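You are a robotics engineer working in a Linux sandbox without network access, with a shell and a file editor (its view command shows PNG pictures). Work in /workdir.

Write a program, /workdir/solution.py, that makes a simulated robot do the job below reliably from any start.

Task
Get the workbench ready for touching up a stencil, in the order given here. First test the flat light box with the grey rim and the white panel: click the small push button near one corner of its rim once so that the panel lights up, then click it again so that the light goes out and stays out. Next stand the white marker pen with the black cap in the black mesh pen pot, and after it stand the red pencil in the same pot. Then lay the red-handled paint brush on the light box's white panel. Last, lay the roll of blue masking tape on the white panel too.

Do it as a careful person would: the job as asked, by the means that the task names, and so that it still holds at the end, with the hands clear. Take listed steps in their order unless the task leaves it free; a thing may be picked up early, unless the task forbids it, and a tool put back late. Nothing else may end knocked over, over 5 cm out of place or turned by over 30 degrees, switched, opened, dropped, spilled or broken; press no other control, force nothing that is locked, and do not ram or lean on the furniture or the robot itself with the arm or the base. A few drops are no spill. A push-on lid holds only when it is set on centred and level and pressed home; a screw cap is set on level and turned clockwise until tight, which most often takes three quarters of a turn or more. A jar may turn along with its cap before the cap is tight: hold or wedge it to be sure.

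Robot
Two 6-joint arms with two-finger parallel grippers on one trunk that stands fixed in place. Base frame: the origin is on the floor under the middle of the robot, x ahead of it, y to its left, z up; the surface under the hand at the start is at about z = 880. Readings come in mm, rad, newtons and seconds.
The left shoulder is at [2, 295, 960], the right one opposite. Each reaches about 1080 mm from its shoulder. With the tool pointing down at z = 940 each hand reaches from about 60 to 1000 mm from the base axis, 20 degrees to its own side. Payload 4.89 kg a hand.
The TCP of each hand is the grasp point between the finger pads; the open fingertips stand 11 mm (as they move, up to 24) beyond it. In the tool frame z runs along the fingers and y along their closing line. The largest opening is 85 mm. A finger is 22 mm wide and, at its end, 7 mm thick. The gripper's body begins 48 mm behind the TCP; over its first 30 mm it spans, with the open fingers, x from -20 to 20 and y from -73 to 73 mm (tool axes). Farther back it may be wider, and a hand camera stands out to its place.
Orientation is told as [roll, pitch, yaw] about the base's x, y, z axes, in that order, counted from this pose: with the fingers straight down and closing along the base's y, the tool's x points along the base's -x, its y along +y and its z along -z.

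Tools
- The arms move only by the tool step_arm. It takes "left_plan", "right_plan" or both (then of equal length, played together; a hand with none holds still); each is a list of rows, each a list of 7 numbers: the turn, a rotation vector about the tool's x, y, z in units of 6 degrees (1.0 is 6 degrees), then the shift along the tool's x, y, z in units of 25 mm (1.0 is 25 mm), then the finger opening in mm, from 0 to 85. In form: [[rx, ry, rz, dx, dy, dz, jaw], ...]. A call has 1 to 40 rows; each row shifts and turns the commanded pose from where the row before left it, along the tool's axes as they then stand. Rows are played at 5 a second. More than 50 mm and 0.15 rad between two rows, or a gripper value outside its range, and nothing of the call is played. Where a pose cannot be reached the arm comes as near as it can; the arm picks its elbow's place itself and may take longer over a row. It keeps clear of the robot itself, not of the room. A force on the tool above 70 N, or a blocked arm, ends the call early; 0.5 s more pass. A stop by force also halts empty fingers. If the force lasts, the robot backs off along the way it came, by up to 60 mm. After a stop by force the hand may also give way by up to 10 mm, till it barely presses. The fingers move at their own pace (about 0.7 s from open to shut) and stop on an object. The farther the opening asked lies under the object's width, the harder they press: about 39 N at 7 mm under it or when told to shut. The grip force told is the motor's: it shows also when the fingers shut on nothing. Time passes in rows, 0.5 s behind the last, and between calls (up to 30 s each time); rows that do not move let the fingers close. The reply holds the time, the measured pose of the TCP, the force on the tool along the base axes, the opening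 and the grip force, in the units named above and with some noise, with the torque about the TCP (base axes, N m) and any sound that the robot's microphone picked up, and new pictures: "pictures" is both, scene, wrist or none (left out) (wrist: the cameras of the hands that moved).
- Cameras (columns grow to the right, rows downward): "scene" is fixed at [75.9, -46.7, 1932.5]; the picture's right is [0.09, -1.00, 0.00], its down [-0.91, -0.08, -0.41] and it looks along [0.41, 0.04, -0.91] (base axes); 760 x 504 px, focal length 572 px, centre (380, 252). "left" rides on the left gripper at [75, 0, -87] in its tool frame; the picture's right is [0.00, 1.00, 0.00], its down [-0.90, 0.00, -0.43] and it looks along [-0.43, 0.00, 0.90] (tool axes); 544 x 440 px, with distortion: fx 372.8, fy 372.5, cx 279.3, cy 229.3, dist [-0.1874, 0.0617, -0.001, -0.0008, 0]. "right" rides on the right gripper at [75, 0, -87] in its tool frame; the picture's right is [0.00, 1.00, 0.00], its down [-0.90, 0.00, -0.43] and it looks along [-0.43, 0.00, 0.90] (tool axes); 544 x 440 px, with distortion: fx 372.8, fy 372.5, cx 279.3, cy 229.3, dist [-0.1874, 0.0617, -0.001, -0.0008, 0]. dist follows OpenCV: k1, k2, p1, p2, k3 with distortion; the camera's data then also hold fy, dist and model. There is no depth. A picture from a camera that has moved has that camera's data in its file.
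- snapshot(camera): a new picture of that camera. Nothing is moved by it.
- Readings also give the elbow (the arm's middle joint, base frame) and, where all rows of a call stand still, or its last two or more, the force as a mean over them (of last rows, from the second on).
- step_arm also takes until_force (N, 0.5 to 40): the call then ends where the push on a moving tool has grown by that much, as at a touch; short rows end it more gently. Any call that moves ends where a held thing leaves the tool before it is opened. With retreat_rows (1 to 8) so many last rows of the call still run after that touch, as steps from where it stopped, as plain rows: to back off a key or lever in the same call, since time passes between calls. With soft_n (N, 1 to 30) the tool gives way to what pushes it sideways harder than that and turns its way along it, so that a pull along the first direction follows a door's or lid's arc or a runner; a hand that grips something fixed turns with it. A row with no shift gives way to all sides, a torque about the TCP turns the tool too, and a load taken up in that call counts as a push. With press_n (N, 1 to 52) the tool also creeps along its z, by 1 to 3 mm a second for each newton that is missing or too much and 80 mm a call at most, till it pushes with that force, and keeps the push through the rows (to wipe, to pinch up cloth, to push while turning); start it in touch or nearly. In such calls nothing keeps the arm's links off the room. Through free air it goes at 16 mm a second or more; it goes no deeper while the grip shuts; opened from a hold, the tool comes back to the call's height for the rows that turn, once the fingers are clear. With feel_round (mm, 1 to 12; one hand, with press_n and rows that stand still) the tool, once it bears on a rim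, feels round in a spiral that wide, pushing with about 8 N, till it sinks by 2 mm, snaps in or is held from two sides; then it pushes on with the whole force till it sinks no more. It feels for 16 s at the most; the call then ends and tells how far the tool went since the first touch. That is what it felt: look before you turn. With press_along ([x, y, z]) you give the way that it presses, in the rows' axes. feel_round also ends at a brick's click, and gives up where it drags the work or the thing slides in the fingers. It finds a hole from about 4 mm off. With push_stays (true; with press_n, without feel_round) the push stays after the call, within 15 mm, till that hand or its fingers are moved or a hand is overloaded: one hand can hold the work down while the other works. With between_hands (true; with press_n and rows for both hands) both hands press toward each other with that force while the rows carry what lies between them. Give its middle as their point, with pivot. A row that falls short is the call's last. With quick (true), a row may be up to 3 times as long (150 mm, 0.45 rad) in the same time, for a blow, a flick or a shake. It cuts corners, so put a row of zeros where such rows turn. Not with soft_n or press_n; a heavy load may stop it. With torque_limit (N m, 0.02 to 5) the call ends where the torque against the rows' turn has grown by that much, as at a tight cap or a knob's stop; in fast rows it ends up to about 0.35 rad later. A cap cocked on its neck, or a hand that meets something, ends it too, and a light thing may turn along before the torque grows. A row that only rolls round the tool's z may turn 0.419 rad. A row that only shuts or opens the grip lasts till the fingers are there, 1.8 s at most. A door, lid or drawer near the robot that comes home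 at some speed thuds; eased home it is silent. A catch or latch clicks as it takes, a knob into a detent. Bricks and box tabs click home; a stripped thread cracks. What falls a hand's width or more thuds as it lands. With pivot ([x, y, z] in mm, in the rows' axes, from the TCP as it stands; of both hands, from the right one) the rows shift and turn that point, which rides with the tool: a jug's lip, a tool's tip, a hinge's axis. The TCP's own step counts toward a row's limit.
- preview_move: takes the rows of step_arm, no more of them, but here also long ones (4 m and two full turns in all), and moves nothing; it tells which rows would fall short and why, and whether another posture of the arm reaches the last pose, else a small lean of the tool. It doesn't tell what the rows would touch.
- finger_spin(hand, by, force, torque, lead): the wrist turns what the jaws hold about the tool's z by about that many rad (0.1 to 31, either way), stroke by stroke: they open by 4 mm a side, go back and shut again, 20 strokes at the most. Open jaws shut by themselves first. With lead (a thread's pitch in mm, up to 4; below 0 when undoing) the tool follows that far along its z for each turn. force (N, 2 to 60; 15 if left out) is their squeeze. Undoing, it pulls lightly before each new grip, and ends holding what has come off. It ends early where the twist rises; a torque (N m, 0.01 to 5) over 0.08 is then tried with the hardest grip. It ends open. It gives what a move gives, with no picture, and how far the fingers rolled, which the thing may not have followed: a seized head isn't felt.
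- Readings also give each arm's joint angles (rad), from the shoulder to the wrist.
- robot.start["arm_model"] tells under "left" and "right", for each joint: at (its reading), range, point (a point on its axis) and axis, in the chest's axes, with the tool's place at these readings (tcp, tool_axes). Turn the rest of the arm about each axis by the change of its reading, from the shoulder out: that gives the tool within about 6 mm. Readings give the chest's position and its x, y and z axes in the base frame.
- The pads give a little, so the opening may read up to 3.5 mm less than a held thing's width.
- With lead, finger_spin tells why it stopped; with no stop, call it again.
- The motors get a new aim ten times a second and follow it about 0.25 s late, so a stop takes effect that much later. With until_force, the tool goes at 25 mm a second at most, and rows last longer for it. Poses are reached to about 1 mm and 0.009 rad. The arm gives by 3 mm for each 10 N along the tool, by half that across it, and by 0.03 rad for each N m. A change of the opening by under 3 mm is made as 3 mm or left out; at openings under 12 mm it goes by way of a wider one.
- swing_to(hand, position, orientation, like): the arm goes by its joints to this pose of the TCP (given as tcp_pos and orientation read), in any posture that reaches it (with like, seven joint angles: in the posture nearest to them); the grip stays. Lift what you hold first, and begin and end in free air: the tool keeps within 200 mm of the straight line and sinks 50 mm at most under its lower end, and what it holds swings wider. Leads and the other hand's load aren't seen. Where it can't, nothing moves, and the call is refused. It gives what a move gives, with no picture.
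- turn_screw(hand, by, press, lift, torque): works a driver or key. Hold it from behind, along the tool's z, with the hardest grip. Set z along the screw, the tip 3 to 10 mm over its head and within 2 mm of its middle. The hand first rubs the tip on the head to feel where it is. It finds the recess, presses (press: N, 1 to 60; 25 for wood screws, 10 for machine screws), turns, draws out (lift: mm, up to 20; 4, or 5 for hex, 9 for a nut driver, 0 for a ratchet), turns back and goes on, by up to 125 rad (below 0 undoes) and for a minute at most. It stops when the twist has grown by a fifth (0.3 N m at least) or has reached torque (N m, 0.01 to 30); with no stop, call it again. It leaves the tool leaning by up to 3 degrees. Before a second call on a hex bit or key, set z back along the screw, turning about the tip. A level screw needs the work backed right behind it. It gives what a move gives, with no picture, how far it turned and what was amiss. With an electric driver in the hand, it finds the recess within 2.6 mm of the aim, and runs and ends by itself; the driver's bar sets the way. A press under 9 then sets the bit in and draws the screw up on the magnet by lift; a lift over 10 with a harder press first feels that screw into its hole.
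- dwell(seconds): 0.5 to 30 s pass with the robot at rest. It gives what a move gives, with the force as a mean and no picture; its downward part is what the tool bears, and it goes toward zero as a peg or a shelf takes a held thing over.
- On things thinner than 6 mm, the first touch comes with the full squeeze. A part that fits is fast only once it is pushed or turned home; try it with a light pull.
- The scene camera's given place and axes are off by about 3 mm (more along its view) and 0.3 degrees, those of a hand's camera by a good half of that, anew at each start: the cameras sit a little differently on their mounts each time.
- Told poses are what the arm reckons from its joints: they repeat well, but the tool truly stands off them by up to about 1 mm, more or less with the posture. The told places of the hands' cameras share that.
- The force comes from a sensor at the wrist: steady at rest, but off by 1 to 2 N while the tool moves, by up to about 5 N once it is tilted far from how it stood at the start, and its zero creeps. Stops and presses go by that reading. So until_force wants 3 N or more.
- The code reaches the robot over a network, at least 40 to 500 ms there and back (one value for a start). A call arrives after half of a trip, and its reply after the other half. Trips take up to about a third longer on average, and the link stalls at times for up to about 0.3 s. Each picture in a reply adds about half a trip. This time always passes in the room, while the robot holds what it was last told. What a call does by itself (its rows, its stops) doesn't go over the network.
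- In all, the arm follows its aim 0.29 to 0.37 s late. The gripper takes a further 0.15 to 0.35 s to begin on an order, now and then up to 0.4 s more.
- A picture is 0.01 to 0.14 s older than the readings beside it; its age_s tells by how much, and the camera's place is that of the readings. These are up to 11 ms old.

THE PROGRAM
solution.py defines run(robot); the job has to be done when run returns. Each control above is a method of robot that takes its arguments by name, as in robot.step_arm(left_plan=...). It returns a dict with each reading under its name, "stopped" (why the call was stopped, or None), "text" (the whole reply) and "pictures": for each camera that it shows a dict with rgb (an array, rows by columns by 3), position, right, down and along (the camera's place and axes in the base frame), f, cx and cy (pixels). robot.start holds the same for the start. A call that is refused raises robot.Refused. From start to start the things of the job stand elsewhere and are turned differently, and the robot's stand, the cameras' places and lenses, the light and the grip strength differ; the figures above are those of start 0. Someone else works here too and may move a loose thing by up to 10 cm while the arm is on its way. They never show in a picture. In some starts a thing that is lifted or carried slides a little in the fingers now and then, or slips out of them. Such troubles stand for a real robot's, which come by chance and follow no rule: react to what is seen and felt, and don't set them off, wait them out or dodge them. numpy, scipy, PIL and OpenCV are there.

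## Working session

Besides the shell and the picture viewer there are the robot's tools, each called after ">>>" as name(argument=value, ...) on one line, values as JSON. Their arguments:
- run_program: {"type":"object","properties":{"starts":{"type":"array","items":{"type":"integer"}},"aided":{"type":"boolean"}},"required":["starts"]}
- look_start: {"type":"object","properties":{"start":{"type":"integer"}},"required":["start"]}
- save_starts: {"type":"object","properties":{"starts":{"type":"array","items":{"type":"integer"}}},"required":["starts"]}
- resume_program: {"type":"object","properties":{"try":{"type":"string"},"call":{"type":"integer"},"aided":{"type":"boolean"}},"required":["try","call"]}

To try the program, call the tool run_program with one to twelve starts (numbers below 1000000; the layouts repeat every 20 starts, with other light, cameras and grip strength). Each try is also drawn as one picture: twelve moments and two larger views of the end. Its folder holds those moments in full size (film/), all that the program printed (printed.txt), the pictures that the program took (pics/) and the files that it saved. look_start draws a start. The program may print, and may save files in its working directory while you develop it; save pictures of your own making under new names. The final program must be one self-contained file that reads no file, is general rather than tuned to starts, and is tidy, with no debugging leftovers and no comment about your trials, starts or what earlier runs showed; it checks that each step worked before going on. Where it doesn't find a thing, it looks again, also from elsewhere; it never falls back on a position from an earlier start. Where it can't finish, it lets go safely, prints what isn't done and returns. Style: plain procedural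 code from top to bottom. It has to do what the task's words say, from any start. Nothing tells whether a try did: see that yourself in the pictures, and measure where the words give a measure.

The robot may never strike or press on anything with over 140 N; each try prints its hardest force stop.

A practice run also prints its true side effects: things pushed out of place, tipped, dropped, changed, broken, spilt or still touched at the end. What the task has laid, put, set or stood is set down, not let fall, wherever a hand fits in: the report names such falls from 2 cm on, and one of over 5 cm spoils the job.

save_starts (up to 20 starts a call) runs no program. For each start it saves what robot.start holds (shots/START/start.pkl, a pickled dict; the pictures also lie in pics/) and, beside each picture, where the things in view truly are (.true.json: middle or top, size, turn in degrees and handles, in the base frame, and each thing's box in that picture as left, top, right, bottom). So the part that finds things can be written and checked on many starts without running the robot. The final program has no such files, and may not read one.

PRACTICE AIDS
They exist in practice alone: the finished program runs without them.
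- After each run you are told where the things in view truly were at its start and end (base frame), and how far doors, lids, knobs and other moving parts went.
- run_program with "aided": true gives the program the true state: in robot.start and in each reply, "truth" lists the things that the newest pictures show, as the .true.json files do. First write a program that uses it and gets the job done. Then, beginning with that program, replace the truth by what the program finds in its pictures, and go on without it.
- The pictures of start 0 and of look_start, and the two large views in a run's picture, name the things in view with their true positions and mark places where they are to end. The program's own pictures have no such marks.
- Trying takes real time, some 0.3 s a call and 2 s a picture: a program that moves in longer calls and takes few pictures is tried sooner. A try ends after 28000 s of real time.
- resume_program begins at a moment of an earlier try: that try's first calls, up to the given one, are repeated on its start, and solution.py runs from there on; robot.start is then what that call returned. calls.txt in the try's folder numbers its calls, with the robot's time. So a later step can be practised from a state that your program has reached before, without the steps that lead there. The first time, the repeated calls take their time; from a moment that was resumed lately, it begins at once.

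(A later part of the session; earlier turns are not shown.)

```bash
cd /workdir && cat dev/b_vision.py
```

```text
# ---------------------------------------------------------------- pictures

def ramp(value, low, high):
    return np.clip((value - low) / (high - low), 0, 1)


def project(picture, points):
    """Columns, rows and depths at which points show in a picture."""
    axes = np.float32([picture["right"], picture["down"], picture["along"]])
    x, y, depth = axes @ np.float32(points - np.float32(picture["position"])).reshape(-1, 3).T
    x, y = np.clip(x / np.maximum(depth, 1e-3), -3, 3), np.clip(y / np.maximum(depth, 1e-3), -3, 3)
    if "dist" in picture:
        k1, k2, p1, p2, k3 = map(float, picture["dist"])
        r2 = x * x + y * y
        radial = 1 + r2 * (k1 + r2 * (k2 + r2 * k3))
        x, y = x * radial + 2 * p1 * x * y + p2 * (r2 + 2 * x * x), y * radial + 2 * p2 * x * y + p1 * (r2 + 2 * y * y)
    column = float(picture["cx"]) + float(picture["f"]) * x
    row = float(picture["cy"]) + float(picture.get("fy", picture["f"])) * y
    return [value.reshape(points.shape[:-1]) for value in (column, row, depth)]


def balance(camera, picture, rgb, hidden):
    """Gains for red, green and blue that give the bench's wood its usual colour."""
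    points = grid(*WORK_AREA, 6.0).reshape(-1, 3) + BENCH * UP
    if "box" in seen:
        points = points[within(points, BENCH_TOP) & ~within(points, BOX, 15)]
    else:
        points = points[np.abs(points[:, 0] - 330) < 90]
    column, row, _ = project(picture, points)
    pixels = np.int32(np.clip(row, 0, len(rgb) - 1)), np.int32(np.clip(column, 0, rgb.shape[1] - 1))
    colours = rgb[pixels][hidden[pixels] == 0]
    r, g, b = np.log(colours + 8).T
    wood = colours[(colours[:, 0] > 70) & (np.abs(r - g - 0.15) < 0.25) & (np.abs(g - b - 0.22) < 0.17)]
    if len(wood) < 150:
        return state["tint"][camera]
    gains = WOOD / np.median(wood, axis=0)
    state["tint"][camera] = gains / gains.mean()
    return state["tint"][camera] * np.clip(gains.mean(), 0.8, 1.5)


def with_colours(camera, picture):
    """Adds "colours": a map from 0 to 1 for each colour, NaN where the robot is in the way."""
    rgb = cv2.GaussianBlur(np.float32(picture["rgb"]), (0, 0), 0.7)
    hidden = np.ones(rgb.shape[:2], np.uint8)
    hidden[2:-2, 2:-2] = 0
    spheres = np.vstack([whole_arm(hand) for hand in SIDE])
    for column, row, depth, radius in zip(*project(picture, spheres[:, :3]), spheres[:, 3]):
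        if depth > 1.5 * radius:
            cv2.circle(hidden, (int(column), int(row)), int(picture["f"] * radius / depth + 2), 1, -1)
    rgb = rgb * np.float32(balance(camera, picture, rgb, hidden))
    r, g, b = np.log(rgb + 8).transpose(2, 0, 1)
    level = rgb.max(axis=2)
    maps = np.float32([2.4 * ramp(r - g, 0.25, 1.1) * ramp(g - b, 0.6, 0.4),
                       ramp(b - g, 0.1, 0.3) * ramp(b - r, 0.2, 0.45),
                       2.2 * ramp(np.log(level + 1), np.log(150), np.log(40)) * ramp(np.abs(r - b), 0.55, 0.2),
                       ramp(level, 100, 55),
                       ramp(np.abs(r - b), 0.3, 0.14) * ramp(np.abs(r - g), 0.3, 0.18) * ramp(level, 70, 110),
                       ramp(g - r, 0.1, 0.2) * ramp(b - g, 0.1, 0.03) * ramp(level, 70, 110),
                       level / 255])
    maps[:, hidden > 0] = np.nan
    return {**picture, "colours": maps}


def colour_at(view, colour, points):
    """How much of this colour shows at each point; NaN where the point can't be seen."""
    _, height, width = view["colours"].shape
    column, row, _ = project(view, points)
    row = np.float32(np.clip(row, 0, height - 2) + np.float32(colour * height))
    values = cv2.remap(view["colours"].reshape(-1, width), np.clip(column, 0, width - 2).reshape(len(points), -1),
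                       row.reshape(len(points), -1), cv2.INTER_LINEAR)
    return values.reshape(column.shape)


# ---------------------------------------------------------------- outlines

def outline(name):
    """A thing's edges in its own axes, as rows of colour, then twice a point and its outward direction.

    A row counts only as far as both of its edges show, which tells a thin thing from a border.
    """
    def edge(colour, point, outward):
        return [colour, *point, *outward, *point, *outward]

    def span(colour, a, b):
        way = unit(np.subtract(b, a))
        return [colour, *a, *-way, *b, *way]

    def across(colour, places, halves):
        return [span(colour, (a, -h, 0), (a, h, 0)) for a, h in zip(places, np.broadcast_to(halves, len(places)))]

    def lengthwise(colour, a, b, height):
        return [edge(colour, (a, 0, height), (-1, 0, 0)), edge(colour, (b, 0, height), (1, 0, 0))]

    circle = [heading(angle) for angle in np.radians(np.arange(0, 360, 18))]
    if name == "marker":
        rows = (across(PALE, np.linspace(-60, 20, 8), 8.5) + across(BLACK, np.linspace(31, 60, 6), 8.5)
                + lengthwise(PALE, -66, 26, 6) + lengthwise(BLACK, 26, 66, 6))
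    elif name == "pencil":
        rows = (across(RED, np.linspace(-58, 70, 14), 3.8) + lengthwise(RED, -63, 75, 2)
                + across(PALE, [-70], 3.8) + lengthwise(PALE, -76, -63, 2))
    elif name == "brush":
        rows = (across(RED, [-100, -85, -70, -50, -30, -15, -5, 5], [13, 15, 14.5, 12, 10.5, 16, 20, 23])
                + across(BLACK, np.linspace(56, 104, 6), 26) + lengthwise(RED, -112, 13, 5)
                + lengthwise(BLACK, 50, 110, 5))
    elif name == "tape":
        rows = [span(BLUE, TAPE_CORE * out + TAPE_WIDTH / 2 * UP, TAPE_OUTER * out + TAPE_WIDTH / 2 * UP) for out in circle]
    elif name == "pot":
        rim = (POT_RIM - BENCH) * UP
        rows = [span(DARK, rim - POT_RADIUS * out, rim + POT_RADIUS * out) for out in circle[:10]]
        rows += [edge(DARK, rim + POT_RADIUS * out, out) for out in circle]
    elif name == "rim":
        rim = (POT_RIM - BENCH) * UP
        rows = [[DARK, *rim + POT_RADIUS * out, *out, *rim + POT_RADIUS * out - 3 * UP, *out] for out in circle]
    elif name == "button":
        rows = [span(DARK, -8 * out, 8 * out) for out in circle[:10]]
    elif name == "iron":
        rows = [edge(TEAL, (a, s * half, 0), unit((slope, s, 0))) for s in (-1, 1) for a, half, slope in
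                ((-125, 55, 0), (-90, 55, 0), (-55, 53, 0.1), (-20, 49, 0.15), (15, 42, 0.2), (50, 34, 0.3),
                 (85, 22, 0.35), (120, 8, 0.4))] + [edge(TEAL, (-138, b, 0), (-1, 0, 0)) for b in (-40, -25, 25, 40)]
    else:
        (a, b), steps = BOX[0], np.linspace(-0.9, 0.9, 10)
        rows = [edge(PALE, (s * a, t * b, 0), (s, 0, 0)) for s in (-1, 1) for t in steps]
        rows += [edge(PALE, (t * a, s * b, 0), (0, s, 0)) for s in (-1, 1) for t in steps]
    rows = np.float32(rows)
    return rows[:, 0], rows[:, 1:].reshape(-1, 2, 2, 3)


def contrasts(view, name, middles, directions, margin):
    """For each pose and each row of the outline: its colour just inside less that just outside."""
    colours, edges = OUTLINES[name]
    if name == "tape":
        first, third = np.cross([0, 1, 0], directions), directions
    else:
        first, third = directions, view["position"] - middles if name in PENS else UP
    second = np.cross(third, first)
    axes = np.stack([first, second, np.cross(first, second)], axis=1)
    axes = np.float32(axes / np.linalg.norm(axes, axis=2, keepdims=True))
    points, outward = ((edges[:, :, k].reshape(-1, 3) @ axes).reshape(len(axes), -1, 2, 3) for k in (0, 1))
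    points += np.float32(middles)[:, None, None]
    inner = outer = points
    if name in PENS:
        # A pen's ends are crossed as the camera sees them, however steeply it stands.
        ray = np.float32(third / np.linalg.norm(third, axis=1, keepdims=True))[:, None, None]
        outward -= ray * (outward * ray).sum(axis=3, keepdims=True)
        outward /= np.linalg.norm(outward, axis=3, keepdims=True)
    if name in WALLS:
        # Where a side wall faces the camera, the outline runs along the wall's foot.
        facing = ((np.float32(view["position"]) - points) * outward).sum(axis=3) > 0
        facing &= np.linalg.norm(edges[:, :, 0], axis=2) > TAPE_OUTER
        wall = axes[:, None, None, 2] * WALLS[name]
        outer = points - facing[..., None] * wall
        inner = points - wall - outward if name == "pot" else outer
    width = np.linalg.norm(edges[:, 0, 0] - edges[:, 1, 0], axis=1)
    inset = np.float32(np.where(width > 0, np.minimum(margin, width / 2), margin))[:, None, None]
    inside = colour_at(view, colours[:, None], inner - inset * outward)
    if name == "pencil":
        # A highlight may run along its middle.
        inside = np.maximum(inside, colour_at(view, colours[:, None], inner - outward))
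    steps = inside - colour_at(view, colours[:, None], outer + np.float32(margin) * outward)
    steps = np.clip(steps.min(axis=2), -0.3, 1)
    if name == "pot":
        # Its thin rim shows only against a light ground.
        return np.hstack([steps, np.clip(2 * contrasts(view, "rim", middles, directions, margin), 0, 1)])
    return steps


def scores(view, name, middles, directions, margin):
    """How well each pose explains the view; a pen counts by the length that it shows."""
    batches = [contrasts(view, name, middles[k:k + 4000], directions[k:k + 4000], margin)
               for k in range(0, len(middles), 4000)]
    score = np.nan_to_num(np.vstack(batches) - 0.2).mean(axis=1)
    if name in PENS:
        rays = middles - view["position"]
        score *= np.linalg.norm(np.cross(rays, directions), axis=1) / np.linalg.norm(rays, axis=1)
    return score


def refine(view, name, middle, direction, shifts, turns):
    """Fits a pose that may vary along `shifts` and `turns`: (middle, direction, contrast, share in view, score)."""
    moves = np.array([[*s, 0, 0, 0] for s in shifts] + [[0, 0, 0, *t] for t in turns])
    pixel = np.linalg.norm(middle - view["position"]) / view["f"]
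    random = np.random.default_rng(0)
    mean, spread = np.zeros(len(moves)), np.eye(len(moves))
    for margin in np.geomspace(4 + pixel, 0.6 + pixel, 12):
        tries = np.clip(random.multivariate_normal(mean, spread, 300), -4, 4)
        poses = np.hstack([middle, direction]) + tries @ moves
        best = tries[np.argsort(-scores(view, name, poses[:, :3], poses[:, 3:], margin))[:30]]
        spread = 0.3 * spread + 0.7 * (best - mean).T @ (best - mean) / len(best)
        mean = best.mean(axis=0)
    middle, direction = middle + (mean @ moves)[:3], unit(direction + (mean @ moves)[3:])
    steps = contrasts(view, name, middle[None], direction[None], 2 + pixel)[0]
    shown = ~np.isnan(steps)
    return (middle, direction, steps[shown].mean() if shown.any() else 0.0, shown.mean(),
            scores(view, name, middle[None], direction[None], 2 + pixel)[0])


def best_fit(view, name, middles, directions, margin, freedom):
    """Refines the likeliest of these poses, and gives the best fit."""
    score = scores(view, name, middles, directions, margin)
    fits = []
    for _ in range(4):
        k = score.argmax()
        fits.append(refine(view, name, middles[k], directions[k], *freedom(middles[k], directions[k])))
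        score[(np.linalg.norm(middles - middles[k], axis=1) < 25) & (directions @ directions[k] > 0.9)] = -1
    state["fits"] = fits  # DEV
    return max(fits, key=lambda fit: fit[4])


def accept(fit, least):
    """The pose (middle, direction) of a fit that shows well enough, else None."""
    state["fit"] = (round(float(fit[2]), 2), round(float(fit[3]), 2))  # DEV
    return fit[:2] if fit[2] > least and fit[3] > 0.35 else None


def find(view, name, near=None, reach=0.0):
    """Searches a view for a resting thing, on all the bench or near a point: (middle, direction) or None."""
    colour, height, cell, angles, least = SEARCH[name]
    places = grid(*(WORK_AREA if near is None else (near[:2] - reach, near[:2] + reach)), cell)
    places[..., 2] = height + (BENCH if name in ("box", "button") else ground(places))
    if colour is None:
        places = places.reshape(-1, 3)
    else:
        shade = np.nan_to_num(colour_at(view, colour, places))
        places = places[shade - cv2.blur(shade, (15, 15)) > 0.2]
    state["fit"] = None  # DEV
    if not len(places):
        return None
    middles = np.repeat(places, len(angles), axis=0)
    directions = np.tile([UP] if name == "tape" else [heading(a) for a in np.radians(angles)], (len(places), 1))
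    if name == "pencil":
        # Glare may hide its middle, so it is sought from two other points.
        middles, directions = np.vstack([middles - 30 * directions, middles + 30 * directions]), np.vstack([directions] * 2)

    def freedom(middle, direction, spread=cell):
        ray = middle - view["position"]
        if name == "tape" and np.linalg.norm(ray) < 500:
            return [*spread * np.eye(3)[:2], 6 * unit(ray)], 0.12 * np.eye(3)[:2]
        along, across, _ = flat_axes(direction).T
        return [spread * along, spread * across], [0.04 * across] if len(angles) > 1 else []

    fit = best_fit(view, name, middles, directions, cell, freedom)
    if name in seen:
        # A thing is taken to be where it was unless another place fits clearly better.
        kept = refine(view, name, *seen[name], *freedom(*seen[name], 3.5))
        state["fits"].append(kept)  # DEV
        if kept[4] > fit[4] - 0.1 and accept(kept, 0.8 * least):
            return kept[:2]
    if name == "pencil" and "brush" in seen and abs(fit[1] @ seen["brush"][1]) > 0.85:
        # The brush's red handle can pass for the pencil.
        if gap_between(body(name, *fit[:2]), body("brush", *seen["brush"])) < -7:
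            return None
    return accept(fit, least)


def find_standing(view, name, pot):
    """Searches a view for a pen that leans or stands upright in the pot at this point: (middle, direction) or None."""
    length, width, _ = SIZE[name]
    room = POT_RADIUS - 2 - width / 2
    floor = grid((-room, -room), (room, room), 5.0).reshape(-1, 3)
    floor = floor[np.linalg.norm(floor, axis=1) < room]
    rim = np.array([room * heading(angle) for angle in np.radians(np.arange(0, 360, 8))])
    feet = np.vstack([np.repeat(floor, len(rim), axis=0), floor]) + (POT_FLOOR + width / 6) * UP
    rising = np.vstack([np.tile(rim, (len(floor), 1)), floor]) + POT_RIM * UP - feet
    rising /= np.linalg.norm(rising, axis=1, keepdims=True)
    middles = feet + rising * length / 2 + pot * [1, 1, 0]
    fit = best_fit(view, name, np.vstack([middles, middles]), np.vstack([rising, -rising]), 3.0,
                   lambda *_: (0.7 * np.eye(3)[:2], 0.005 * np.eye(3)[:2]))
    return accept(fit, 0.3 if name == "marker" else 0.55)


def find_held(view, hand):
    """Fits a held pen, which may have slid or swung between the pads: (middle, direction) or None."""
    p, R = hand_pose(hand)
    held = state["held"][hand]
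    x, y, z = R.T
    pads = np.array([0.0, 0.0, 12.0])
    swings = [R @ turn([0, angle, 0]) for angle in np.radians(np.arange(-66, 67, 3))]
    slides = [a * x + b * z for a in range(-28, 29, 4) for b in range(-28, 29, 4)]
    middles = np.array([p + R @ pads + swing @ (held["middle"] - pads) + slide for swing in swings for slide in slides])
    directions = np.repeat([swing @ held["direction"] for swing in swings], len(slides), axis=0)

    def freedom(_, direction, spread=3.0):
        return [spread * x, 0.5 * y, spread * z], [0.013 * spread * np.cross(y, direction)]

    fit = best_fit(view, held["name"], middles, directions, 3.0, freedom)
    as_taken = p + R @ held["middle"], R @ held["direction"]
    kept = refine(view, held["name"], *as_taken, *freedom(*as_taken, 1.5))
    state["fits"].append(kept)  # DEV
    return kept[4] > fit[4] - 0.04 and accept(kept, 0.5) or accept(fit, 0.4)


OUTLINES = {name: outline(name) for name in (*SEARCH, "rim")}
```

```bash
cd /workdir && cat dev/c_job.py
```

```text
# ---------------------------------------------------------------- looking

def snapshot(camera):
    reply = state["robot"].snapshot(camera=camera)
    keep(camera, reply)  # DEV
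    return with_colours(camera, reply["pictures"][camera])


def note(name, fit, rough=False):
    """Keeps a thing's pose; a rough one only if the thing has moved. Pens in the pot go with the pot."""
    if name in seen:
        moved = (fit[0] - seen[name][0]) * [1, 1, 0]
        if rough and np.linalg.norm(moved) < 16 and (name == "tape" or abs(fit[1] @ seen[name][1]) > 0.995):
            return
        for pen in state["standing"] if name == "pot" else ():
            seen[pen] = (seen[pen][0] + moved, seen[pen][1])
    seen[name] = fit


def lying():
    """The things that are neither in the pot nor in a hand."""
    busy = state["standing"] | {held["name"] for held in state["held"].values() if held}
    return [name for name in THINGS if name not in busy]


def see_in_pot(view, name):
    """Tells whether a view shows this pen standing in the pot, and notes how it leans."""
    pot = find(view, "pot", seen["pot"][0], 130)
    fit = pot and find_standing(view, name, pot[0])
    report("any", name, fit, "standing")  # DEV
    if fit:
        note("pot", pot, rough=True)
        seen[name] = (fit[0] + seen["pot"][0] - pot[0], fit[1])
        state["standing"].add(name)
    return fit is not None


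def survey(view):
    """Notes what a picture of the scene camera shows; gives the names of those things."""
    found = []
    for name in lying():
        fit = find(view, name)
        report("scene", name, fit)  # DEV
        if fit:
            note(name, fit, rough=True)
            found.append(name)
    return found + [name for name in PENS if name in state["standing"] and see_in_pot(view, name)]


def look(hand, name, near, reach):
    """Looks for a thing with a hand's camera, and places its neighbours better; tells whether it shows."""
    view = snapshot(hand)
    fit = find(view, name, near, reach)
    report(hand, name, fit)  # DEV
    if fit:
        note(name, fit, rough=name in ("box", "iron"))
        for neighbour in lying():
            if neighbour in seen and neighbour not in (name, "box", "iron"):
                closer = find(view, neighbour, seen[neighbour][0], 20)
                if closer and np.linalg.norm((closer[0] - seen[neighbour][0])[:2]) < 15:
                    report(hand, neighbour, closer)  # DEV
                    note(neighbour, closer)
    return fit is not None


def aim_camera(hand, target, distance, tilts, tried=(), across=None):
    """Takes an empty hand to where its camera sees `target`, from another side than the rays in `tried`.

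    With `across`, it looks partly along that direction. Gives the ray, or None.
    """
    state["jaw"][hand] = 85
    room, options = surroundings(hand, 85), []
    for rank, tilt in enumerate(np.radians(tilts)):
        for azimuth in np.radians(np.arange(0, 360, 15)):
            R = leaning(azimuth, tilt)
            ray = R @ CAMERA_RAY
            p = target - R @ CAMERA - distance * ray
            side_on = 0.55 if across is None else abs(ray @ across)
            if side_on > 0.3 and all(ray @ old < 0.97 for old in tried) and (gap := clearance(room, [(p, R)])) > 15:
                merit = min(gap, 50) + 60 * min(side_on, 0.55) - 8 * rank - 5 * spin_needed(hand, p, R)
                options.append((merit, p, R, ray))
    for _, p, R, ray in sorted(options, key=lambda option: -option[0])[:3]:
        if travel(hand, p, R):
            return ray
    return None


def look_from_above(name, spot):
    """Brings the nearer hand, or else the other, over a spot and looks there for a thing."""
    for hand in sorted(SIDE, key=lambda hand: -SIDE[hand] * (spot[1] - 60)):
        if park(other(hand)) and aim_camera(hand, spot, 480 if name == "box" else 330, (0, -15, 20, 35)) is not None:
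            return look(hand, name, spot, 260)
    return False


def clear_view():
    for hand in SIDE:
        park(hand)
    return snapshot("scene")


def locate(name):
    """Finds a thing with the scene camera, or else by going over the bench with the hands' cameras."""
    if name in survey(clear_view()):
        return True
    spots = [seen.pop(name)[0]] if name in seen else []
    spots += [np.array([x, y, BENCH]) for x in (330.0, 600.0) for y in (-60.0, -330.0, 220.0)]
    return any(look_from_above(name, spot) for spot in spots) or name in survey(clear_view())


def stands_in_pot(name):
    """Looks for a pen in the pot, with the scene camera and then with the hands' cameras from several sides."""
    if see_in_pot(clear_view(), name):
        return True
    tried = []
    for hand in (*SIDE, *SIDE):
        park(other(hand))
        ray = aim_camera(hand, np.array([*seen["pot"][0][:2], POT_RIM - 20]), 300, (10, 25, 0), tried)
        if ray is not None:
            tried.append(ray)
            if see_in_pot(snapshot(hand), name):
                return True
    state["standing"].discard(name)
    seen.pop(name, None)
    return False


# ---------------------------------------------------------------- the light

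def button_place():
    return seen["box"][0] + flat_axes(seen["box"][1]) @ BUTTON


def choose_press():
    """A hand, tool axes and the fingertip's point in the tool frame for pressing the button, or None."""
    button, options = button_place(), []
    for hand in SIDE:
        room = surroundings(hand, 0, ["box"])
        for tilt in np.radians([0, 12, 24]):
            for azimuth in np.radians([0, 30, 60]):
                R, tip = leaning(azimuth, tilt), np.array([9.0 * np.sign(tilt), 0, fingertip(0)])
                p = button - R @ tip
                if clearance(room, [(p + [15, side, 80], R) for side in (-15, 15)]) > -15:
                    options.append((min(clearance(room, [(p, R)]), 10) - 20 * tilt - 3 * azimuth, hand, R, tip))
    return max(options, key=lambda option: option[0])[1:] if options else None


def sight_button(hand, R, tip):
    """Goes over the button and places the box by it: the view from there, or None."""
    state["jaw"][hand] = 0
    for _ in range(3):
        expected = button_place()
        if not travel(hand, expected - R @ tip + 70 * UP, R):
            return None
        view = snapshot(hand)
        fit = find(view, "button", expected, 45)
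        report(hand, "button", fit)  # DEV
        if not fit:
            return None
        seen["box"] = (seen["box"][0] + (fit[0] - expected) * [1, 1, 0], seen["box"][1])
        if np.linalg.norm((fit[0] - expected)[:2]) < 12:
            return view
    return None


def glow(view):
    """How much brighter the panel is than what lies round it; the camera's exposure cancels out."""
    points = grid(button_place()[:2] - 140, button_place()[:2] + 50, 4.0).reshape(-1, 3) + BOX_TOP * UP
    levels = colour_at(view, BRIGHT, points)
    panel, around = levels[within(points, PANEL, -8)], levels[within(points, PANEL, 60) & ~within(points, PANEL, 8)]
    return np.nanmedian(panel) / np.nanmedian(around)


def click(hand, R, tip, force):
    """Presses the button with up to this force and lets it go; tells whether a click was heard."""
    touch = button_place() - R @ tip
    if move(hand, touch + 8 * UP, R, step=5, until_force=6):
        heard = False
    else:
        move(hand, touch - (4 + 0.35 * force) * UP, R, step=1 + force / 40, until_force=force)
        heard = "click" in state["now"]["text"]
    move(hand, touch + 70 * UP, R, step=12)
    return heard


def test_light():
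    """Clicks the light on and off again, judging each click by the panel's glow."""
    force, threshold, was_lit = 6.0, None, False
    for _ in range(4):
        plan = locate("box") and choose_press()
        view = plan and sight_button(*plan)
        for _ in range(6):
            if not view:
                break
            threshold = threshold or 1.12 * glow(view)
            lit = glow(view) > threshold
            log("glow", round(float(glow(view)), 2), lit)  # DEV
            if was_lit and not lit:
                return True
            was_lit = lit
            heard = click(*plan, force)
            view = sight_button(*plan)
            if view and not heard and lit == (glow(view) > threshold):
                force = min(2 * force, 40.0)
    return False


# ---------------------------------------------------------------- picking up

def grasps(name):
    """Yields ways to take a thing: (cost, TCP, tool axes, width at the grip)."""
    middle, direction = seen[name]
    if name == "tape":
        for angle in np.radians(np.arange(0, 360, 15)):
            along = unit(np.cross(direction, heading(angle)))
            out = np.cross(along, direction)
            p = middle + out * (TAPE_OUTER + TAPE_INNER) / 2 + direction * (TAPE_WIDTH / 2 - 20 + fingertip(20))
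            # Whatever props up the roll's high side must not get between the fingers.
            for camera_side in (along, -along):
                yield 70 * out[2], p, tool_axes(camera_side, -direction), TAPE_OUTER - TAPE_INNER
    elif name == "brush":
        for cost, place, width in ((0, 32, 51), (6, -42, 25), (8, -70, 29)):
            for flip, camera_side in ((0, direction), (2, -direction)):
                p = middle + place * direction
                p[2] = ground(p) + 1.5 + fingertip(width)
                yield cost + flip, p, tool_axes(camera_side, -UP), width
    else:
        # A pen is taken near its top end, with the fingers leaning toward the end that will be its foot.
        length, width, _ = SIZE[name]
        for flip, foot in zip((5, 0) if name == "marker" else (0, 2), (direction, -direction)):
            for tilt in (10, 20, 25, 30, 35, 40):
                for deeper in (0, 6):
                    R = leaning(np.arctan2(-foot[1], -foot[0]), -np.radians(tilt))
                    corner = middle - foot * (length / 2 - deeper - (22 if name == "marker" else 30))
                    corner[2] = ground(corner) + 1
                    yield flip + abs(tilt - 30) / 5 + deeper / 3, corner - R @ [-11, 0, fingertip(width)], R, width


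def choose_grasp(name):
    """The best way to take a thing: (hand, TCP, tool axes, width, opening), or None."""
    options = []
    for hand in SIDE:
        here, axes = hand_pose(hand)
        for extra, tight in ((20, 0), (12, 7)):
            for cost, p, R, width in grasps(name):
                room = surroundings(hand, width + extra, [name] + ["box"] * int(ground(p) > BENCH))
                gap = clearance(room, [(p - back * R[:, 2], R) for back in (0, 20, 50, 100)] + [(p + LIFT[name] * UP, R)])
                cost += tight + 3 * (hand == ("right" if name == "tape" else "left")) + 2 * angle_between(axes, R)
                cost += 3 * (np.linalg.norm(here - p) > 160)
                cost += 10 * sum(np.linalg.norm(p - old) < 25 and old_hand == hand for old_hand, old in state["missed"])
                if gap > 1:
                    options.append((min(gap, 14) - cost, hand, p, R, width, width + extra))
            if options and max(option[0] for option in options) > 0:
                break
    return max(options, key=lambda option: option[0])[1:] if options else None


def hold(hand, name, middle, direction):
    """Keeps how a thing sits in a hand, in the tool frame."""
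    p, R = hand_pose(hand)
    state["held"][hand] = {**(state["held"][hand] or {"from": (p, R), "width": state["now"][hand + "_opening"]}),
                           "name": name, "middle": R.T @ (middle - p), "direction": R.T @ direction,
                           "shape": placed(body(name, middle, direction), -R.T @ p, R.T)}


def holding(hand):
    """Tells whether the hand still has its thing, and forgets one that it has lost."""
    if state["held"][hand] and state["now"]["stopped"]:
        play(hand, [hand_pose(hand)] * 4)
    if state["held"][hand] and state["now"][hand + "_opening"] < 0.3 * state["held"][hand]["width"]:
        log("LOST", state["held"][hand]["name"])  # DEV
        state["held"][hand] = None
    return state["held"][hand] is not None


def let_go(hand, back=70.0):
    """Opens the fingers and draws the hand back along them."""
    set_jaw(hand, min(85.0, state["now"][hand + "_opening"] + 22))
    state["held"][hand] = None
    shift(hand, -back * hand_pose(hand)[1][:, 2], step=15)


def put_back(hand):
    """Sets a held thing down where it was taken, or else right where the hand is."""
    p, R = state["held"][hand]["from"]
    travel(hand, p + 35 * UP, R)
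    if holding(hand):
        shift(hand, (BENCH + 5 - hand_pose(hand)[0][2]) * UP, step=3, until_force=6)
        let_go(hand)


def close_in(hand, name, p, R, width):
    """Goes from above a thing down to it and lifts it a little, unless it has moved meanwhile."""
    middle, direction = seen[name]
    if move(hand, p - 8 * R[:, 2], R, step=5, until_force=6):
        return False
    fit = find(snapshot(hand), name, middle, 30)
    report(hand, name, fit, "low")  # DEV
    if not fit or (np.abs(R.T @ (fit[0] - middle)) > [10, 6, 10]).any() or abs(fit[1] @ direction) < 0.99:
        return False
    move(hand, p, R, step=2, until_force=4)
    if name == "pencil":
        shift(hand, -5 * UP, step=0.8, until_force=3)
        shift(hand, 0.6 * UP)
    order = state["jaw"][hand]
    set_jaw(hand, 0)
    if not 0.6 * width < state["now"][hand + "_opening"] < width + 5:
        set_jaw(hand, order)
        return False
    if name in SIZE:
        # The closing fingers have lined the thing up with themselves.
        side = R[:, 1]
        middle, direction = middle - side * (side @ (middle - p)), unit(direction - side * (side @ direction))
    hold(hand, name, middle, direction)
    shift(hand, LIFT[name] * UP, step=3)
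    return holding(hand)


def draw_clear(name):
    """Draws a long thing away from what hems it in, with the shut fingertips pressed lightly on its top."""
    middle, direction = seen[name]
    across, options = flat_axes(direction)[:, 1], []
    for hand in SIDE:
        room = surroundings(hand, 0, [name])
        for away in (across, -across):
            freed = body(name, middle + 45 * away, direction)
            space = min(gap_to(freed, room["prisms"]), gap_between(freed, room["spheres"]), 30)
            for place in (20, -30, 50):
                p = middle + place * direction + 5 * away + (SIZE[name][2] / 2 + fingertip(0)) * UP
                for R in (tool_axes(direction, -UP), tool_axes(-direction, -UP)):
                    gap = clearance(room, [(p + 25 * UP, R), (p + 45 * away, R), (p + 60 * UP, R)])
                    if gap > 2 and within(freed[:, :3], BENCH_TOP, -20).all():
                        options.append((space + min(gap, 10) - 0.05 * abs(place) - spin_needed(hand, p, R), hand, p, R, away))
    if options:
        _, hand, p, R, away = max(options, key=lambda option: option[0])
        log("draw", name, hand, p.round(), away.round(2))  # DEV
        state["jaw"][hand] = 0
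        if park(other(hand)) and travel(hand, p + 60 * UP, R):
            if move(hand, p - 6 * UP, R, step=2, until_force=3):
                shift(hand, 45 * away, step=3, press_n=4)
            shift(hand, 60 * UP, step=10)


def pick(name):
    """Takes up a thing that has been located: the hand that holds it, or None."""
    sighted = None
    for _ in range(7):
        plan = choose_grasp(name)
        if not plan:
            if sighted and name in SIZE:
                draw_clear(name)
            if sighted or not look_from_above(name, seen[name][0]):
                return None
            sighted = "from above"
            continue
        hand, p, R, width, opening = plan
        log("grasp", name, hand, p.round(1), R[:, 2].round(2), R[:, 0].round(2), opening)  # DEV
        above = p - 100 * R[:, 2]
        state["jaw"][hand] = opening
        if sighted == hand and is_at(hand, above, R, 15, 0.15):
            if not move(hand, above, R, step=8) and close_in(hand, name, p, R, width):
                del seen[name]
                spy(hand, "lifted")  # DEV
                return hand
            state["missed"].append((hand, p))
            move(hand, above, R, step=15)
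        elif not (park(other(hand)) and travel(hand, above, R)):
            state["missed"].append((hand, p))
            return None
        if not look(hand, name, seen[name][0], 130):
            return None
        sighted = hand
    return None


# ---------------------------------------------------------------- standing a pen in the pot

def hover_height():
    """How far above its place in the pot a pen has to be to pass over all that is there."""
    return 150.0 if state["standing"] else 125.0


def choose_release(hand, blocked):
    """The pose in which the held pen stands in the pot, leaning a little away from the hand, or None."""
    held = state["held"][hand]
    length, width, _ = SIZE[held["name"]]
    down = held["direction"] * np.sign(held["direction"] @ held["middle"])
    foot = held["middle"] + down * length / 2
    floor = np.array([*seen["pot"][0][:2], POT_FLOOR])
    full, empty = surroundings(hand, width, ["pot"], loaded=True), surroundings(hand, width + 22, ["pot"])
    offsets = [np.zeros(3)] + [radius * heading(angle) for radius in ((9, 17) if state["standing"] else (6,))
                               for angle in np.radians(np.arange(0, 360, 45))]
    options = []
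    for azimuth in np.radians(np.arange(0, 360, 15)):
        R = leaning(azimuth, np.arctan2(down[0], down[2]) - np.radians(12))
        if clearance(empty, [(floor - R @ foot + hover_height() * UP, R)]) < 5:
            continue
        for offset in offsets:
            p = floor + offset - R @ foot
            gap = min(clearance(full, [(p + rise * UP, R) for rise in (14, 45, 75, 95, hover_height())]),
                      clearance(empty, [(p - back * R[:, 2], R) for back in (0, 35, 70)]) + 4)
            cost = 3 * spin_needed(hand, p, R) + 0.1 * np.linalg.norm(offset) + 0.01 * np.linalg.norm(p - hand_pose(hand)[0])
            cost += 8 * sum(np.linalg.norm(p - old) < 10 for old in blocked)
            if gap > 0:
                options.append((min(gap, 16) - cost, p, R, gap))
    log("release", max(options, key=lambda option: option[0])[1::2] if options else None)  # DEV
    return max(options, key=lambda option: option[0])[1:3] if options else None


def check_from_side(hand, tried):
    """Has the free hand's camera place the pot and the pen that hangs over it."""
    watcher, name = other(hand), state["held"][hand]["name"]
    for attempt in range(3):
        if attempt or not tried:
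            target = np.array([*seen["pot"][0][:2], POT_RIM + 25])
            ray = aim_camera(watcher, target, 390, (25, 10, 38), tried, across=hand_pose(hand)[1][:, 1])
            if ray is None:
                break
            tried.append(ray)
        view = snapshot(watcher)
        if not holding(hand):
            break
        pot, pen = find(view, "pot", seen["pot"][0], 130), None
        report(watcher, "pot", pot)  # DEV
        if pot:
            note("pot", pot)
            pen = find_held(view, hand)
            report(watcher, name, pen, "held")  # DEV
        if pen:
            hold(hand, name, *pen)
            return True
    return False


def stand(name, hand):
    """Lowers the held pen into the pot till it touches the floor, and lets it go there."""
    tried, blocked, checked = [], [], False
    for _ in range(8):
        plan = holding(hand) and choose_release(hand, blocked)
        if not plan:
            break
        p, R = plan
        over = p + hover_height() * UP
        if checked and is_at(hand, over, R, 30, 0.3):
            if not move(hand, over, R, step=8) and not move(hand, p + 30 * UP, R, step=5, until_force=4):
                move(hand, p - 22 * UP, R, step=1.5, until_force=3)
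            if not holding(hand):
                break
            pot = refine(snapshot(other(hand)), "pot", *seen["pot"], 2 * np.eye(3)[:2], [])
            log("in", round(hand_pose(hand)[0][2] - p[2], 1), (pot[0] - seen["pot"][0]).round(), np.round(pot[2:4], 2))  # DEV
            if hand_pose(hand)[0][2] < p[2] + 35 and pot[2] > 0.45:
                held = state["held"][hand]
                seen[name] = (p + R @ held["middle"], R @ held["direction"])
                state["standing"].add(name)
                let_go(hand)
                return stands_in_pot(name)
            blocked.append(p)
            move(hand, over, R, step=8)
        elif not travel(hand, over, R):
            blocked.append(p)
            if not (holding(hand) and park(other(hand))):
                break
            tried, checked = [], False
            continue
        checked = holding(hand) and check_from_side(hand, tried)
        if not checked:
            break
    return False


# ---------------------------------------------------------------- laying a thing on the panel

def on_panel(name):
    middle, direction = seen[name]
    return bool(within(body(name, middle, direction)[:, :3], PANEL, -5).all()) and middle[2] < BOX_TOP + 25


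def choose_spot(hand, blocked):
    """The pose in which the held thing lies flat on a free part of the panel, or None."""
    held = state["held"][hand]
    centre, axes = seen["box"][0], flat_axes(seen["box"][1])
    # The brush goes to the right front, which leaves the left for the tape.
    liked = np.array([20.0, 95.0, 0.0] if held["name"] == "tape" else [-55.0, -45.0, 0.0])
    room, options = surroundings(hand, state["now"][hand + "_opening"] + 22, ["box"], loaded=True), []
    for azimuth in np.radians(np.arange(0, 360, 30)):
        R = axes @ leaning(azimuth, 0.0)
        for place in [liked, *grid((-60, -100), (60, 101), 50).reshape(-1, 3)]:
            p = centre + axes @ place - R @ held["middle"]
            shape = placed(held["shape"], p, R)
            p[2] += BOX_TOP - (shape[:, 2] - shape[:, 3]).min()
            if within(shape[:, :3], PANEL, -24).all() and (gap := clearance(room, [(p + k * UP, R) for k in (0, 100)])) > 5:
                cost = 4 * spin_needed(hand, p, R) + 0.1 * np.linalg.norm(place - liked)
                cost += 20 * sum(np.linalg.norm(p - old) < 40 for old in blocked)
                options.append((min(gap, 20) - cost, p, R))
    return max(options, key=lambda option: option[0])[1:] if options else None


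def lay(name, hand):
    """Lowers the held thing till the panel bears it, lets it go and sees that it lies there."""
    blocked = []
    for _ in range(4):
        plan = holding(hand) and choose_spot(hand, blocked)
        if not plan:
            break
        p, R = plan
        blocked.append(p)
        if not travel(hand, p + 35 * UP, R):
            continue
        spy(hand, "over box")  # DEV
        touched = move(hand, p - 10 * UP, R, step=2, until_force=4)
        if holding(hand) and hand_pose(hand)[0][2] > p[2] + 5:
            # A thing that has swung in the fingers touches early, and is pressed level.
            touched = move(hand, p - 10 * UP, R, step=2, until_force=9)
        if not holding(hand):
            break
        log("laid at", round(hand_pose(hand)[0][2] - p[2], 1))  # DEV
        held = state["held"][hand]
        survey(snapshot("scene"))
        if touched and hand_pose(hand)[0][2] < p[2] + 22 and within(placed(held["shape"], p, R)[:, :3], PANEL, -12).all():
            let_go(hand, back=100.0)
            return look(hand, name, p + R @ held["middle"], 60) and on_panel(name)
        move(hand, p + 35 * UP, R, step=8)
    return False


# ---------------------------------------------------------------- the job

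def bring(name):
    """Gets one thing to where it belongs, beginning anew if it is missed, moved or lost."""
    state["missed"] = []
    for attempt in range(9):
        view = clear_view()
        # A pen that has slipped from the fingers may have dropped into the pot.
        if name in PENS and attempt and see_in_pot(view, name):
            return True
        found = name in survey(view)
        if name in PENS and "pot" not in seen and not locate("pot"):
            return False
        if not found and not locate(name):
            return name in PENS and stands_in_pot(name)
        hand = pick(name)
        if hand and (stand if name in PENS else lay)(name, hand):
            return True
        if hand and holding(hand):
            park(other(hand))
            put_back(hand)
    return False


def still_in_place(name, shown):
    if name in PENS:
        return name in shown or stands_in_pot(name)
    return (name in shown or locate(name)) and on_panel(name)


def run(robot):
    seen.clear()
    state.update({"robot": robot, "now": robot.start, "jaw": dict.fromkeys(SIDE, 85.0), "held": dict.fromkeys(SIDE),
                  "tint": dict.fromkeys(["scene", *SIDE], np.ones(3)), "standing": set(), "missed": []})
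    todo = {"light": "test the light box", "marker": "stand the marker in the pot", "pencil": "stand the pencil in the pot",
            "brush": "lay the brush on the panel", "tape": "lay the tape on the panel"}
    steps = dict(todo)
    try:
        box = find(with_colours("scene", robot.start["pictures"]["scene"]), "box")
        if box:
            note("box", box)
        for name in steps:
            log("STEP", name)  # DEV
            if not (test_light() if name == "light" else bring(name)):
                break
            del todo[name]
        if not todo:
            log("STEP final")  # DEV
            shown = survey(clear_view())
            for name in ("marker", "pencil", "brush", "tape"):
                if not still_in_place(name, shown) and not bring(name):
                    todo[name] = steps[name]
    except robot.Refused as refusal:
        print("The robot refused a call:", refusal)
    for hand in SIDE:
        if holding(hand):
            put_back(hand)
        park(hand)
    print("Not done: " + "; ".join(todo.values()) + "." if todo else "All steps are done.")
```

```bash
cd /workdir && cat dev/odd.sh dev/lg.sh dev/x_drop.py dev/z_dev.py dev/crop.py dev/rep.py; ls runs | tail -12; dev/odd.sh 016 12
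```

```text
#!/bin/bash
# odd.sh RUN : unusual lines
for d in /workdir/runs/$1_*; do echo "== $(basename $d) pics $(grep -c ^PIC $d/log.txt) grasps $(grep -c ^grasp $d/log.txt) in: $(grep '^in ' $d/log.txt | awk '{printf "%s ", $2}') laid: $(grep '^laid' $d/log.txt | awk '{printf "%s ", $3}') glow: $(grep '^glow' $d/log.txt | awk '{printf "%s ", $2}')"
grep -nE "LOST|thud|None *$|None None|route .* None" $d/log.txt | grep -vE 'see scene iron' | cut -c1-120 | head -${2:-6}; done
#!/bin/bash
# lg.sh run from_pattern to_pattern
sed -n "/$2/,/$3/p" /workdir/runs/$1/log.txt | grep -v 'see scene' | sed 's/\.0\b//g; s/  */ /g; s/, /,/g' | cut -c1-${4:-150}


_play, _dropped = play, []


def play(hand, poses, **options):
    """practice: each thing is let fall once, somewhere on its first carry"""
    held = state["held"][hand]
    if not held or options or len(poses) < 8 or held["name"] in _dropped or held["name"] not in DROP:
        return _play(hand, poses, **options)
    rng = np.random.default_rng(int(abs(state["robot"].start["right_tcp_pos"][1]) * 10) + len(state["held"][hand]["name"]) + 7 * len(poses))
    lifting = np.linalg.norm(poses[-1][0][:2] - poses[0][0][:2]) < 3
    if lifting and rng.random() > (0.5 if held["name"] == "tape" else 0.1):
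        return _play(hand, poses, **options)
    k = int(rng.integers(2, max(3, int(len(poses) * PART))))
    _dropped.append(held["name"])
    p, R = hand_pose(hand)
    rows = []
    for n, (q, S) in enumerate(poses[:k + 3]):
        rot = Rotation.from_matrix(R.T @ S).as_rotvec(degrees=True) / 6
        rows.append([*rot.tolist(), *(R.T @ (q - p) / 25).tolist(), 0.0 if n < k else min(85.0, held["width"] + 14)])
        p, R = q, S
    for first in range(0, len(rows), 40):
        state["now"] = state["robot"].step_arm(**{hand + "_plan": rows[first:first + 40]})
    log("DROP", held["name"], k, len(poses), poses[min(k + 1, len(poses) - 1)][0].round())
    _play(hand, [hand_pose(hand)] * 5)
    return "dropped"


TRUE = {"marker": "black marker", "pencil": "pencil", "brush": "paint brush", "tape": "masking tape", "pot": "pen pot", "box": "light box top", "iron": "iron", "button": "light box power button"}  # DEV


def trace(hand, goal):  # DEV
    now = state["now"]  # DEV
    p, R = hand_pose(hand)  # DEV
    heard = [l for l in now["text"].split("\n") if l.startswith("heard")]  # DEV
    log("  t%.0f" % now["time"], hand[0], p.round(1), "err", (p - goal[0]).round(1), "F", now[hand + "_wrist_force"], "jaw", now[hand + "_opening"], now[hand + "_grasp_force"], *heard, (now["stopped"] or "")[:110])  # DEV


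def log(*a):  # DEV
    with open("log.txt", "a") as f:  # DEV
        print(*a, file=f)  # DEV


def keep(camera, reply):  # DEV
    import pickle  # DEV
    state["n"] = state.get("n", 0) + 1  # DEV
    state["T"] = {t["name"]: t for t in reply.get("truth") or []}  # DEV
    picture = dict(reply["pictures"][camera])  # DEV
    picture["png"] = cv2.imencode(".png", picture.pop("rgb"))[1]  # DEV
    pickle.dump(dict(camera=camera, picture=picture, truth=state["T"], now={k: v for k, v in state["now"].items() if k not in ("pictures", "truth")}, seen=dict(seen), state={k: state[k] for k in ("held", "tint", "standing", "jaw")}), open("v%03d.pkl" % state["n"], "wb"))  # DEV
    log("PIC", state["n"], camera)  # DEV


def report(camera, name, fit, tag=""):  # DEV
    t, error = state.get("T", {}).get(TRUE[name]), ""  # DEV
    if t and fit:  # DEV
        c = np.array(t["top"]) + [9, 0, 0] if name == "box" else np.array(t["centre"], float)  # DEV
        error = "ERR %s tilt %s/%.0f" % ((fit[0] - c - (4 * fit[1] if name == "marker" else 0)).round(0)[:2 if name in ("pot", "iron") else 3], t.get("tilt"), np.degrees(np.arccos(abs(fit[1][2]))))  # DEV
    log("    see", camera, name, tag, state.get("fit"), fit and (fit[0].round(0).tolist(), fit[1].round(2).tolist()), error)  # DEV


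def spy(hand, tag):  # DEV
    if "truth" not in state["robot"].start or not state["held"][hand]:  # DEV
        return  # DEV
    snapshot(hand)  # DEV
    held, (p, R) = state["held"][hand], hand_pose(hand)  # DEV
    t = state["T"].get(TRUE[held["name"]])  # DEV
    log("SPY", tag, held["name"], t and ((R.T @ (np.array(t["centre"]) - p) - held["middle"]).round(1), t.get("tilt")))  # DEV
# crop.py out half scale cols run:n[:thing] ...   crops round a thing's true place
exec(open('/workdir/dev/rep.py').read())
out,half,scale,cols=sys.argv[1],int(sys.argv[2]),float(sys.argv[3]),int(sys.argv[4]); ims=[]
for a in sys.argv[5:]:
    run,n,*th=a.split(':'); v=load('/workdir/runs/%s/v%03d.pkl'%(run,int(n))); th=th[0] if th else 'pot'
    t=state['T'].get(TRUE.get(th,'')); P=np.array(t['centre'],float) if t else seen[th][0] if th in seen else None
    im=v['rgb']
    if P is not None:
        c,r,_=project(v,P[None]); h=half if im.shape[1]<700 else half//2
        im=cv2.resize(cv2.getRectSubPix(im,(2*h,2*h),(float(c[0]),float(r[0]))),(2*half,2*half),interpolation=cv2.INTER_CUBIC)
    ims.append((a[4:],im))
sheet(out,ims,cols,scale)
import sys,time,pickle; sys.path.insert(0,'/workdir/dev')
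from pk import fix,sheet,items
import os
exec(open('/workdir/solution.py').read()); exec(open('/workdir/dev/ov.py').read())
def log(*a): print(*a)
def load(f):
    d=fix(pickle.load(open(f,'rb'))); seen.clear(); seen.update(d['seen']); state.update(d['state']); state['now']=d['now']; state['missed']=[]; state['standing']=set(state['standing']); state['T']=d['truth']
    return with_colours(d['camera'],d['picture'])
014_start57
014_start58
014_start59
015_start59
016_start60
016_start61
016_start63
016_start65
016_start66
016_start68
016_start69
016_start70
== 016_start60 pics 49 grasps 17 in: -8.2 -6.1  laid: -0.0 -2.8  glow: 1.74 2.61 1.72 
61:LOST marker
130:LOST pencil
203:LOST brush
282:LOST tape
== 016_start61 pics 52 grasps 16 in: 0.2 -2.2  laid: 4.9  glow: 1.71 2.87 1.7 
72:LOST marker
76:    see any marker standing (-0.04, 1.0) None 
153:LOST pencil
157:    see any pencil standing (-0.01, 1.0) None 
233:LOST brush
312:LOST tape
320:    see scene tape  (0.38, 1.0) None 
328:    see scene tape  (0.38, 1.0) None 
334:    see right tape  (0.0, 0.0) None 
338:    see right tape  (0.0, 0.0) None 
344:    see left tape  (0.0, 0.0) None 
350:    see right tape  (0.0, 0.0) None 
== 016_start63 pics 53 grasps 20 in: -1.1 -0.7  laid: -0.4 2.1  glow: 1.73 2.52 1.72 
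65:LOST marker
70:    see any marker standing (-0.01, 1.0) None 
147:LOST pencil
151:    see any pencil standing (0.01, 1.0) None 
218:    see right brush low None None 
240:LOST brush
315:LOST tape
== 016_start65 pics 62 grasps 20 in: -21.7  laid: -0.2  glow: 1.66 2.4 1.67 
67:LOST marker
71:    see any marker standing (0.07, 1.0) None 
108:    see left marker held (0.9, 0.33) None 
113:    see left marker held (0.29, 0.56) None 
177:LOST pencil
189:    see any marker standing (0.3, 1.0) None 
209:LOST brush
218:    see any marker standing (0.3, 1.0) None 
234:    see right brush low (0.44, 0.78) None 
259:LOST brush
268:    see any marker standing (0.29, 1.0) None 
279:    see right brush low (0.37, 0.39) None 
== 016_start66 pics 60 grasps 21 in: 11.1 -4.0  laid: -0.4 1.7  glow: 1.8 2.93 1.79 
67:LOST marker
71:    see any marker standing (-0.06, 1.0) None 
150:LOST pencil
154:    see any pencil standing (0.01, 1.0) None 
178:    see any pencil standing (0.0, 1.0) None 
202:    see any pencil standing (0.01, 1.0) None 
226:    see any pencil standing (0.01, 1.0) None 
302:LOST brush
392:LOST tape
== 016_start68 pics 54 grasps 16 in: -6.9 -8.2  laid: -0.1  glow: 1.75 2.7 1.75 
65:LOST marker
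69:    see any marker standing (-0.0, 1.0) None 
73:    see scene marker  (0.59, 1.0) None 
81:    see scene marker  (0.59, 1.0) None 
167:LOST pencil
171:    see any pencil standing (0.01, 1.0) None 
250:LOST brush
322:LOST tape
330:    see scene tape  (0.0, 0.0) None 
338:    see scene tape  (0.0, 0.0) None 
344:    see right tape  (0.0, 0.0) None 
348:    see right tape  (0.0, 0.0) None 
== 016_start69 pics 61 grasps 22 in: -7.6 -0.6  laid: -0.3  glow: 1.64 2.54 1.62 
66:LOST marker
70:    see any marker standing (-0.02, 1.0) None 
134:    see left marker held (0.98, 0.33) None 
139:    see left marker held (0.4, 0.56) None 
197:LOST pencil
201:    see any pencil standing (0.01, 1.0) None 
277:LOST brush
366:LOST tape
374:    see scene tape  (0.0, 0.0) None 
382:    see scene tape  (0.0, 0.0) None 
388:    see right tape  (0.0, 0.0) None 
392:    see right tape  (0.0, 0.0) None 
== 016_start70 pics 51 grasps 19 in: -2.1 -3.1  laid: 0.5 -1.8  glow: 1.69 2.55 1.71 
67:LOST marker
71:    see any marker standing (-0.0, 1.0) None 
154:LOST pencil
158:    see any pencil standing (0.0, 1.0) None 
235:LOST brush
315:LOST tape
```

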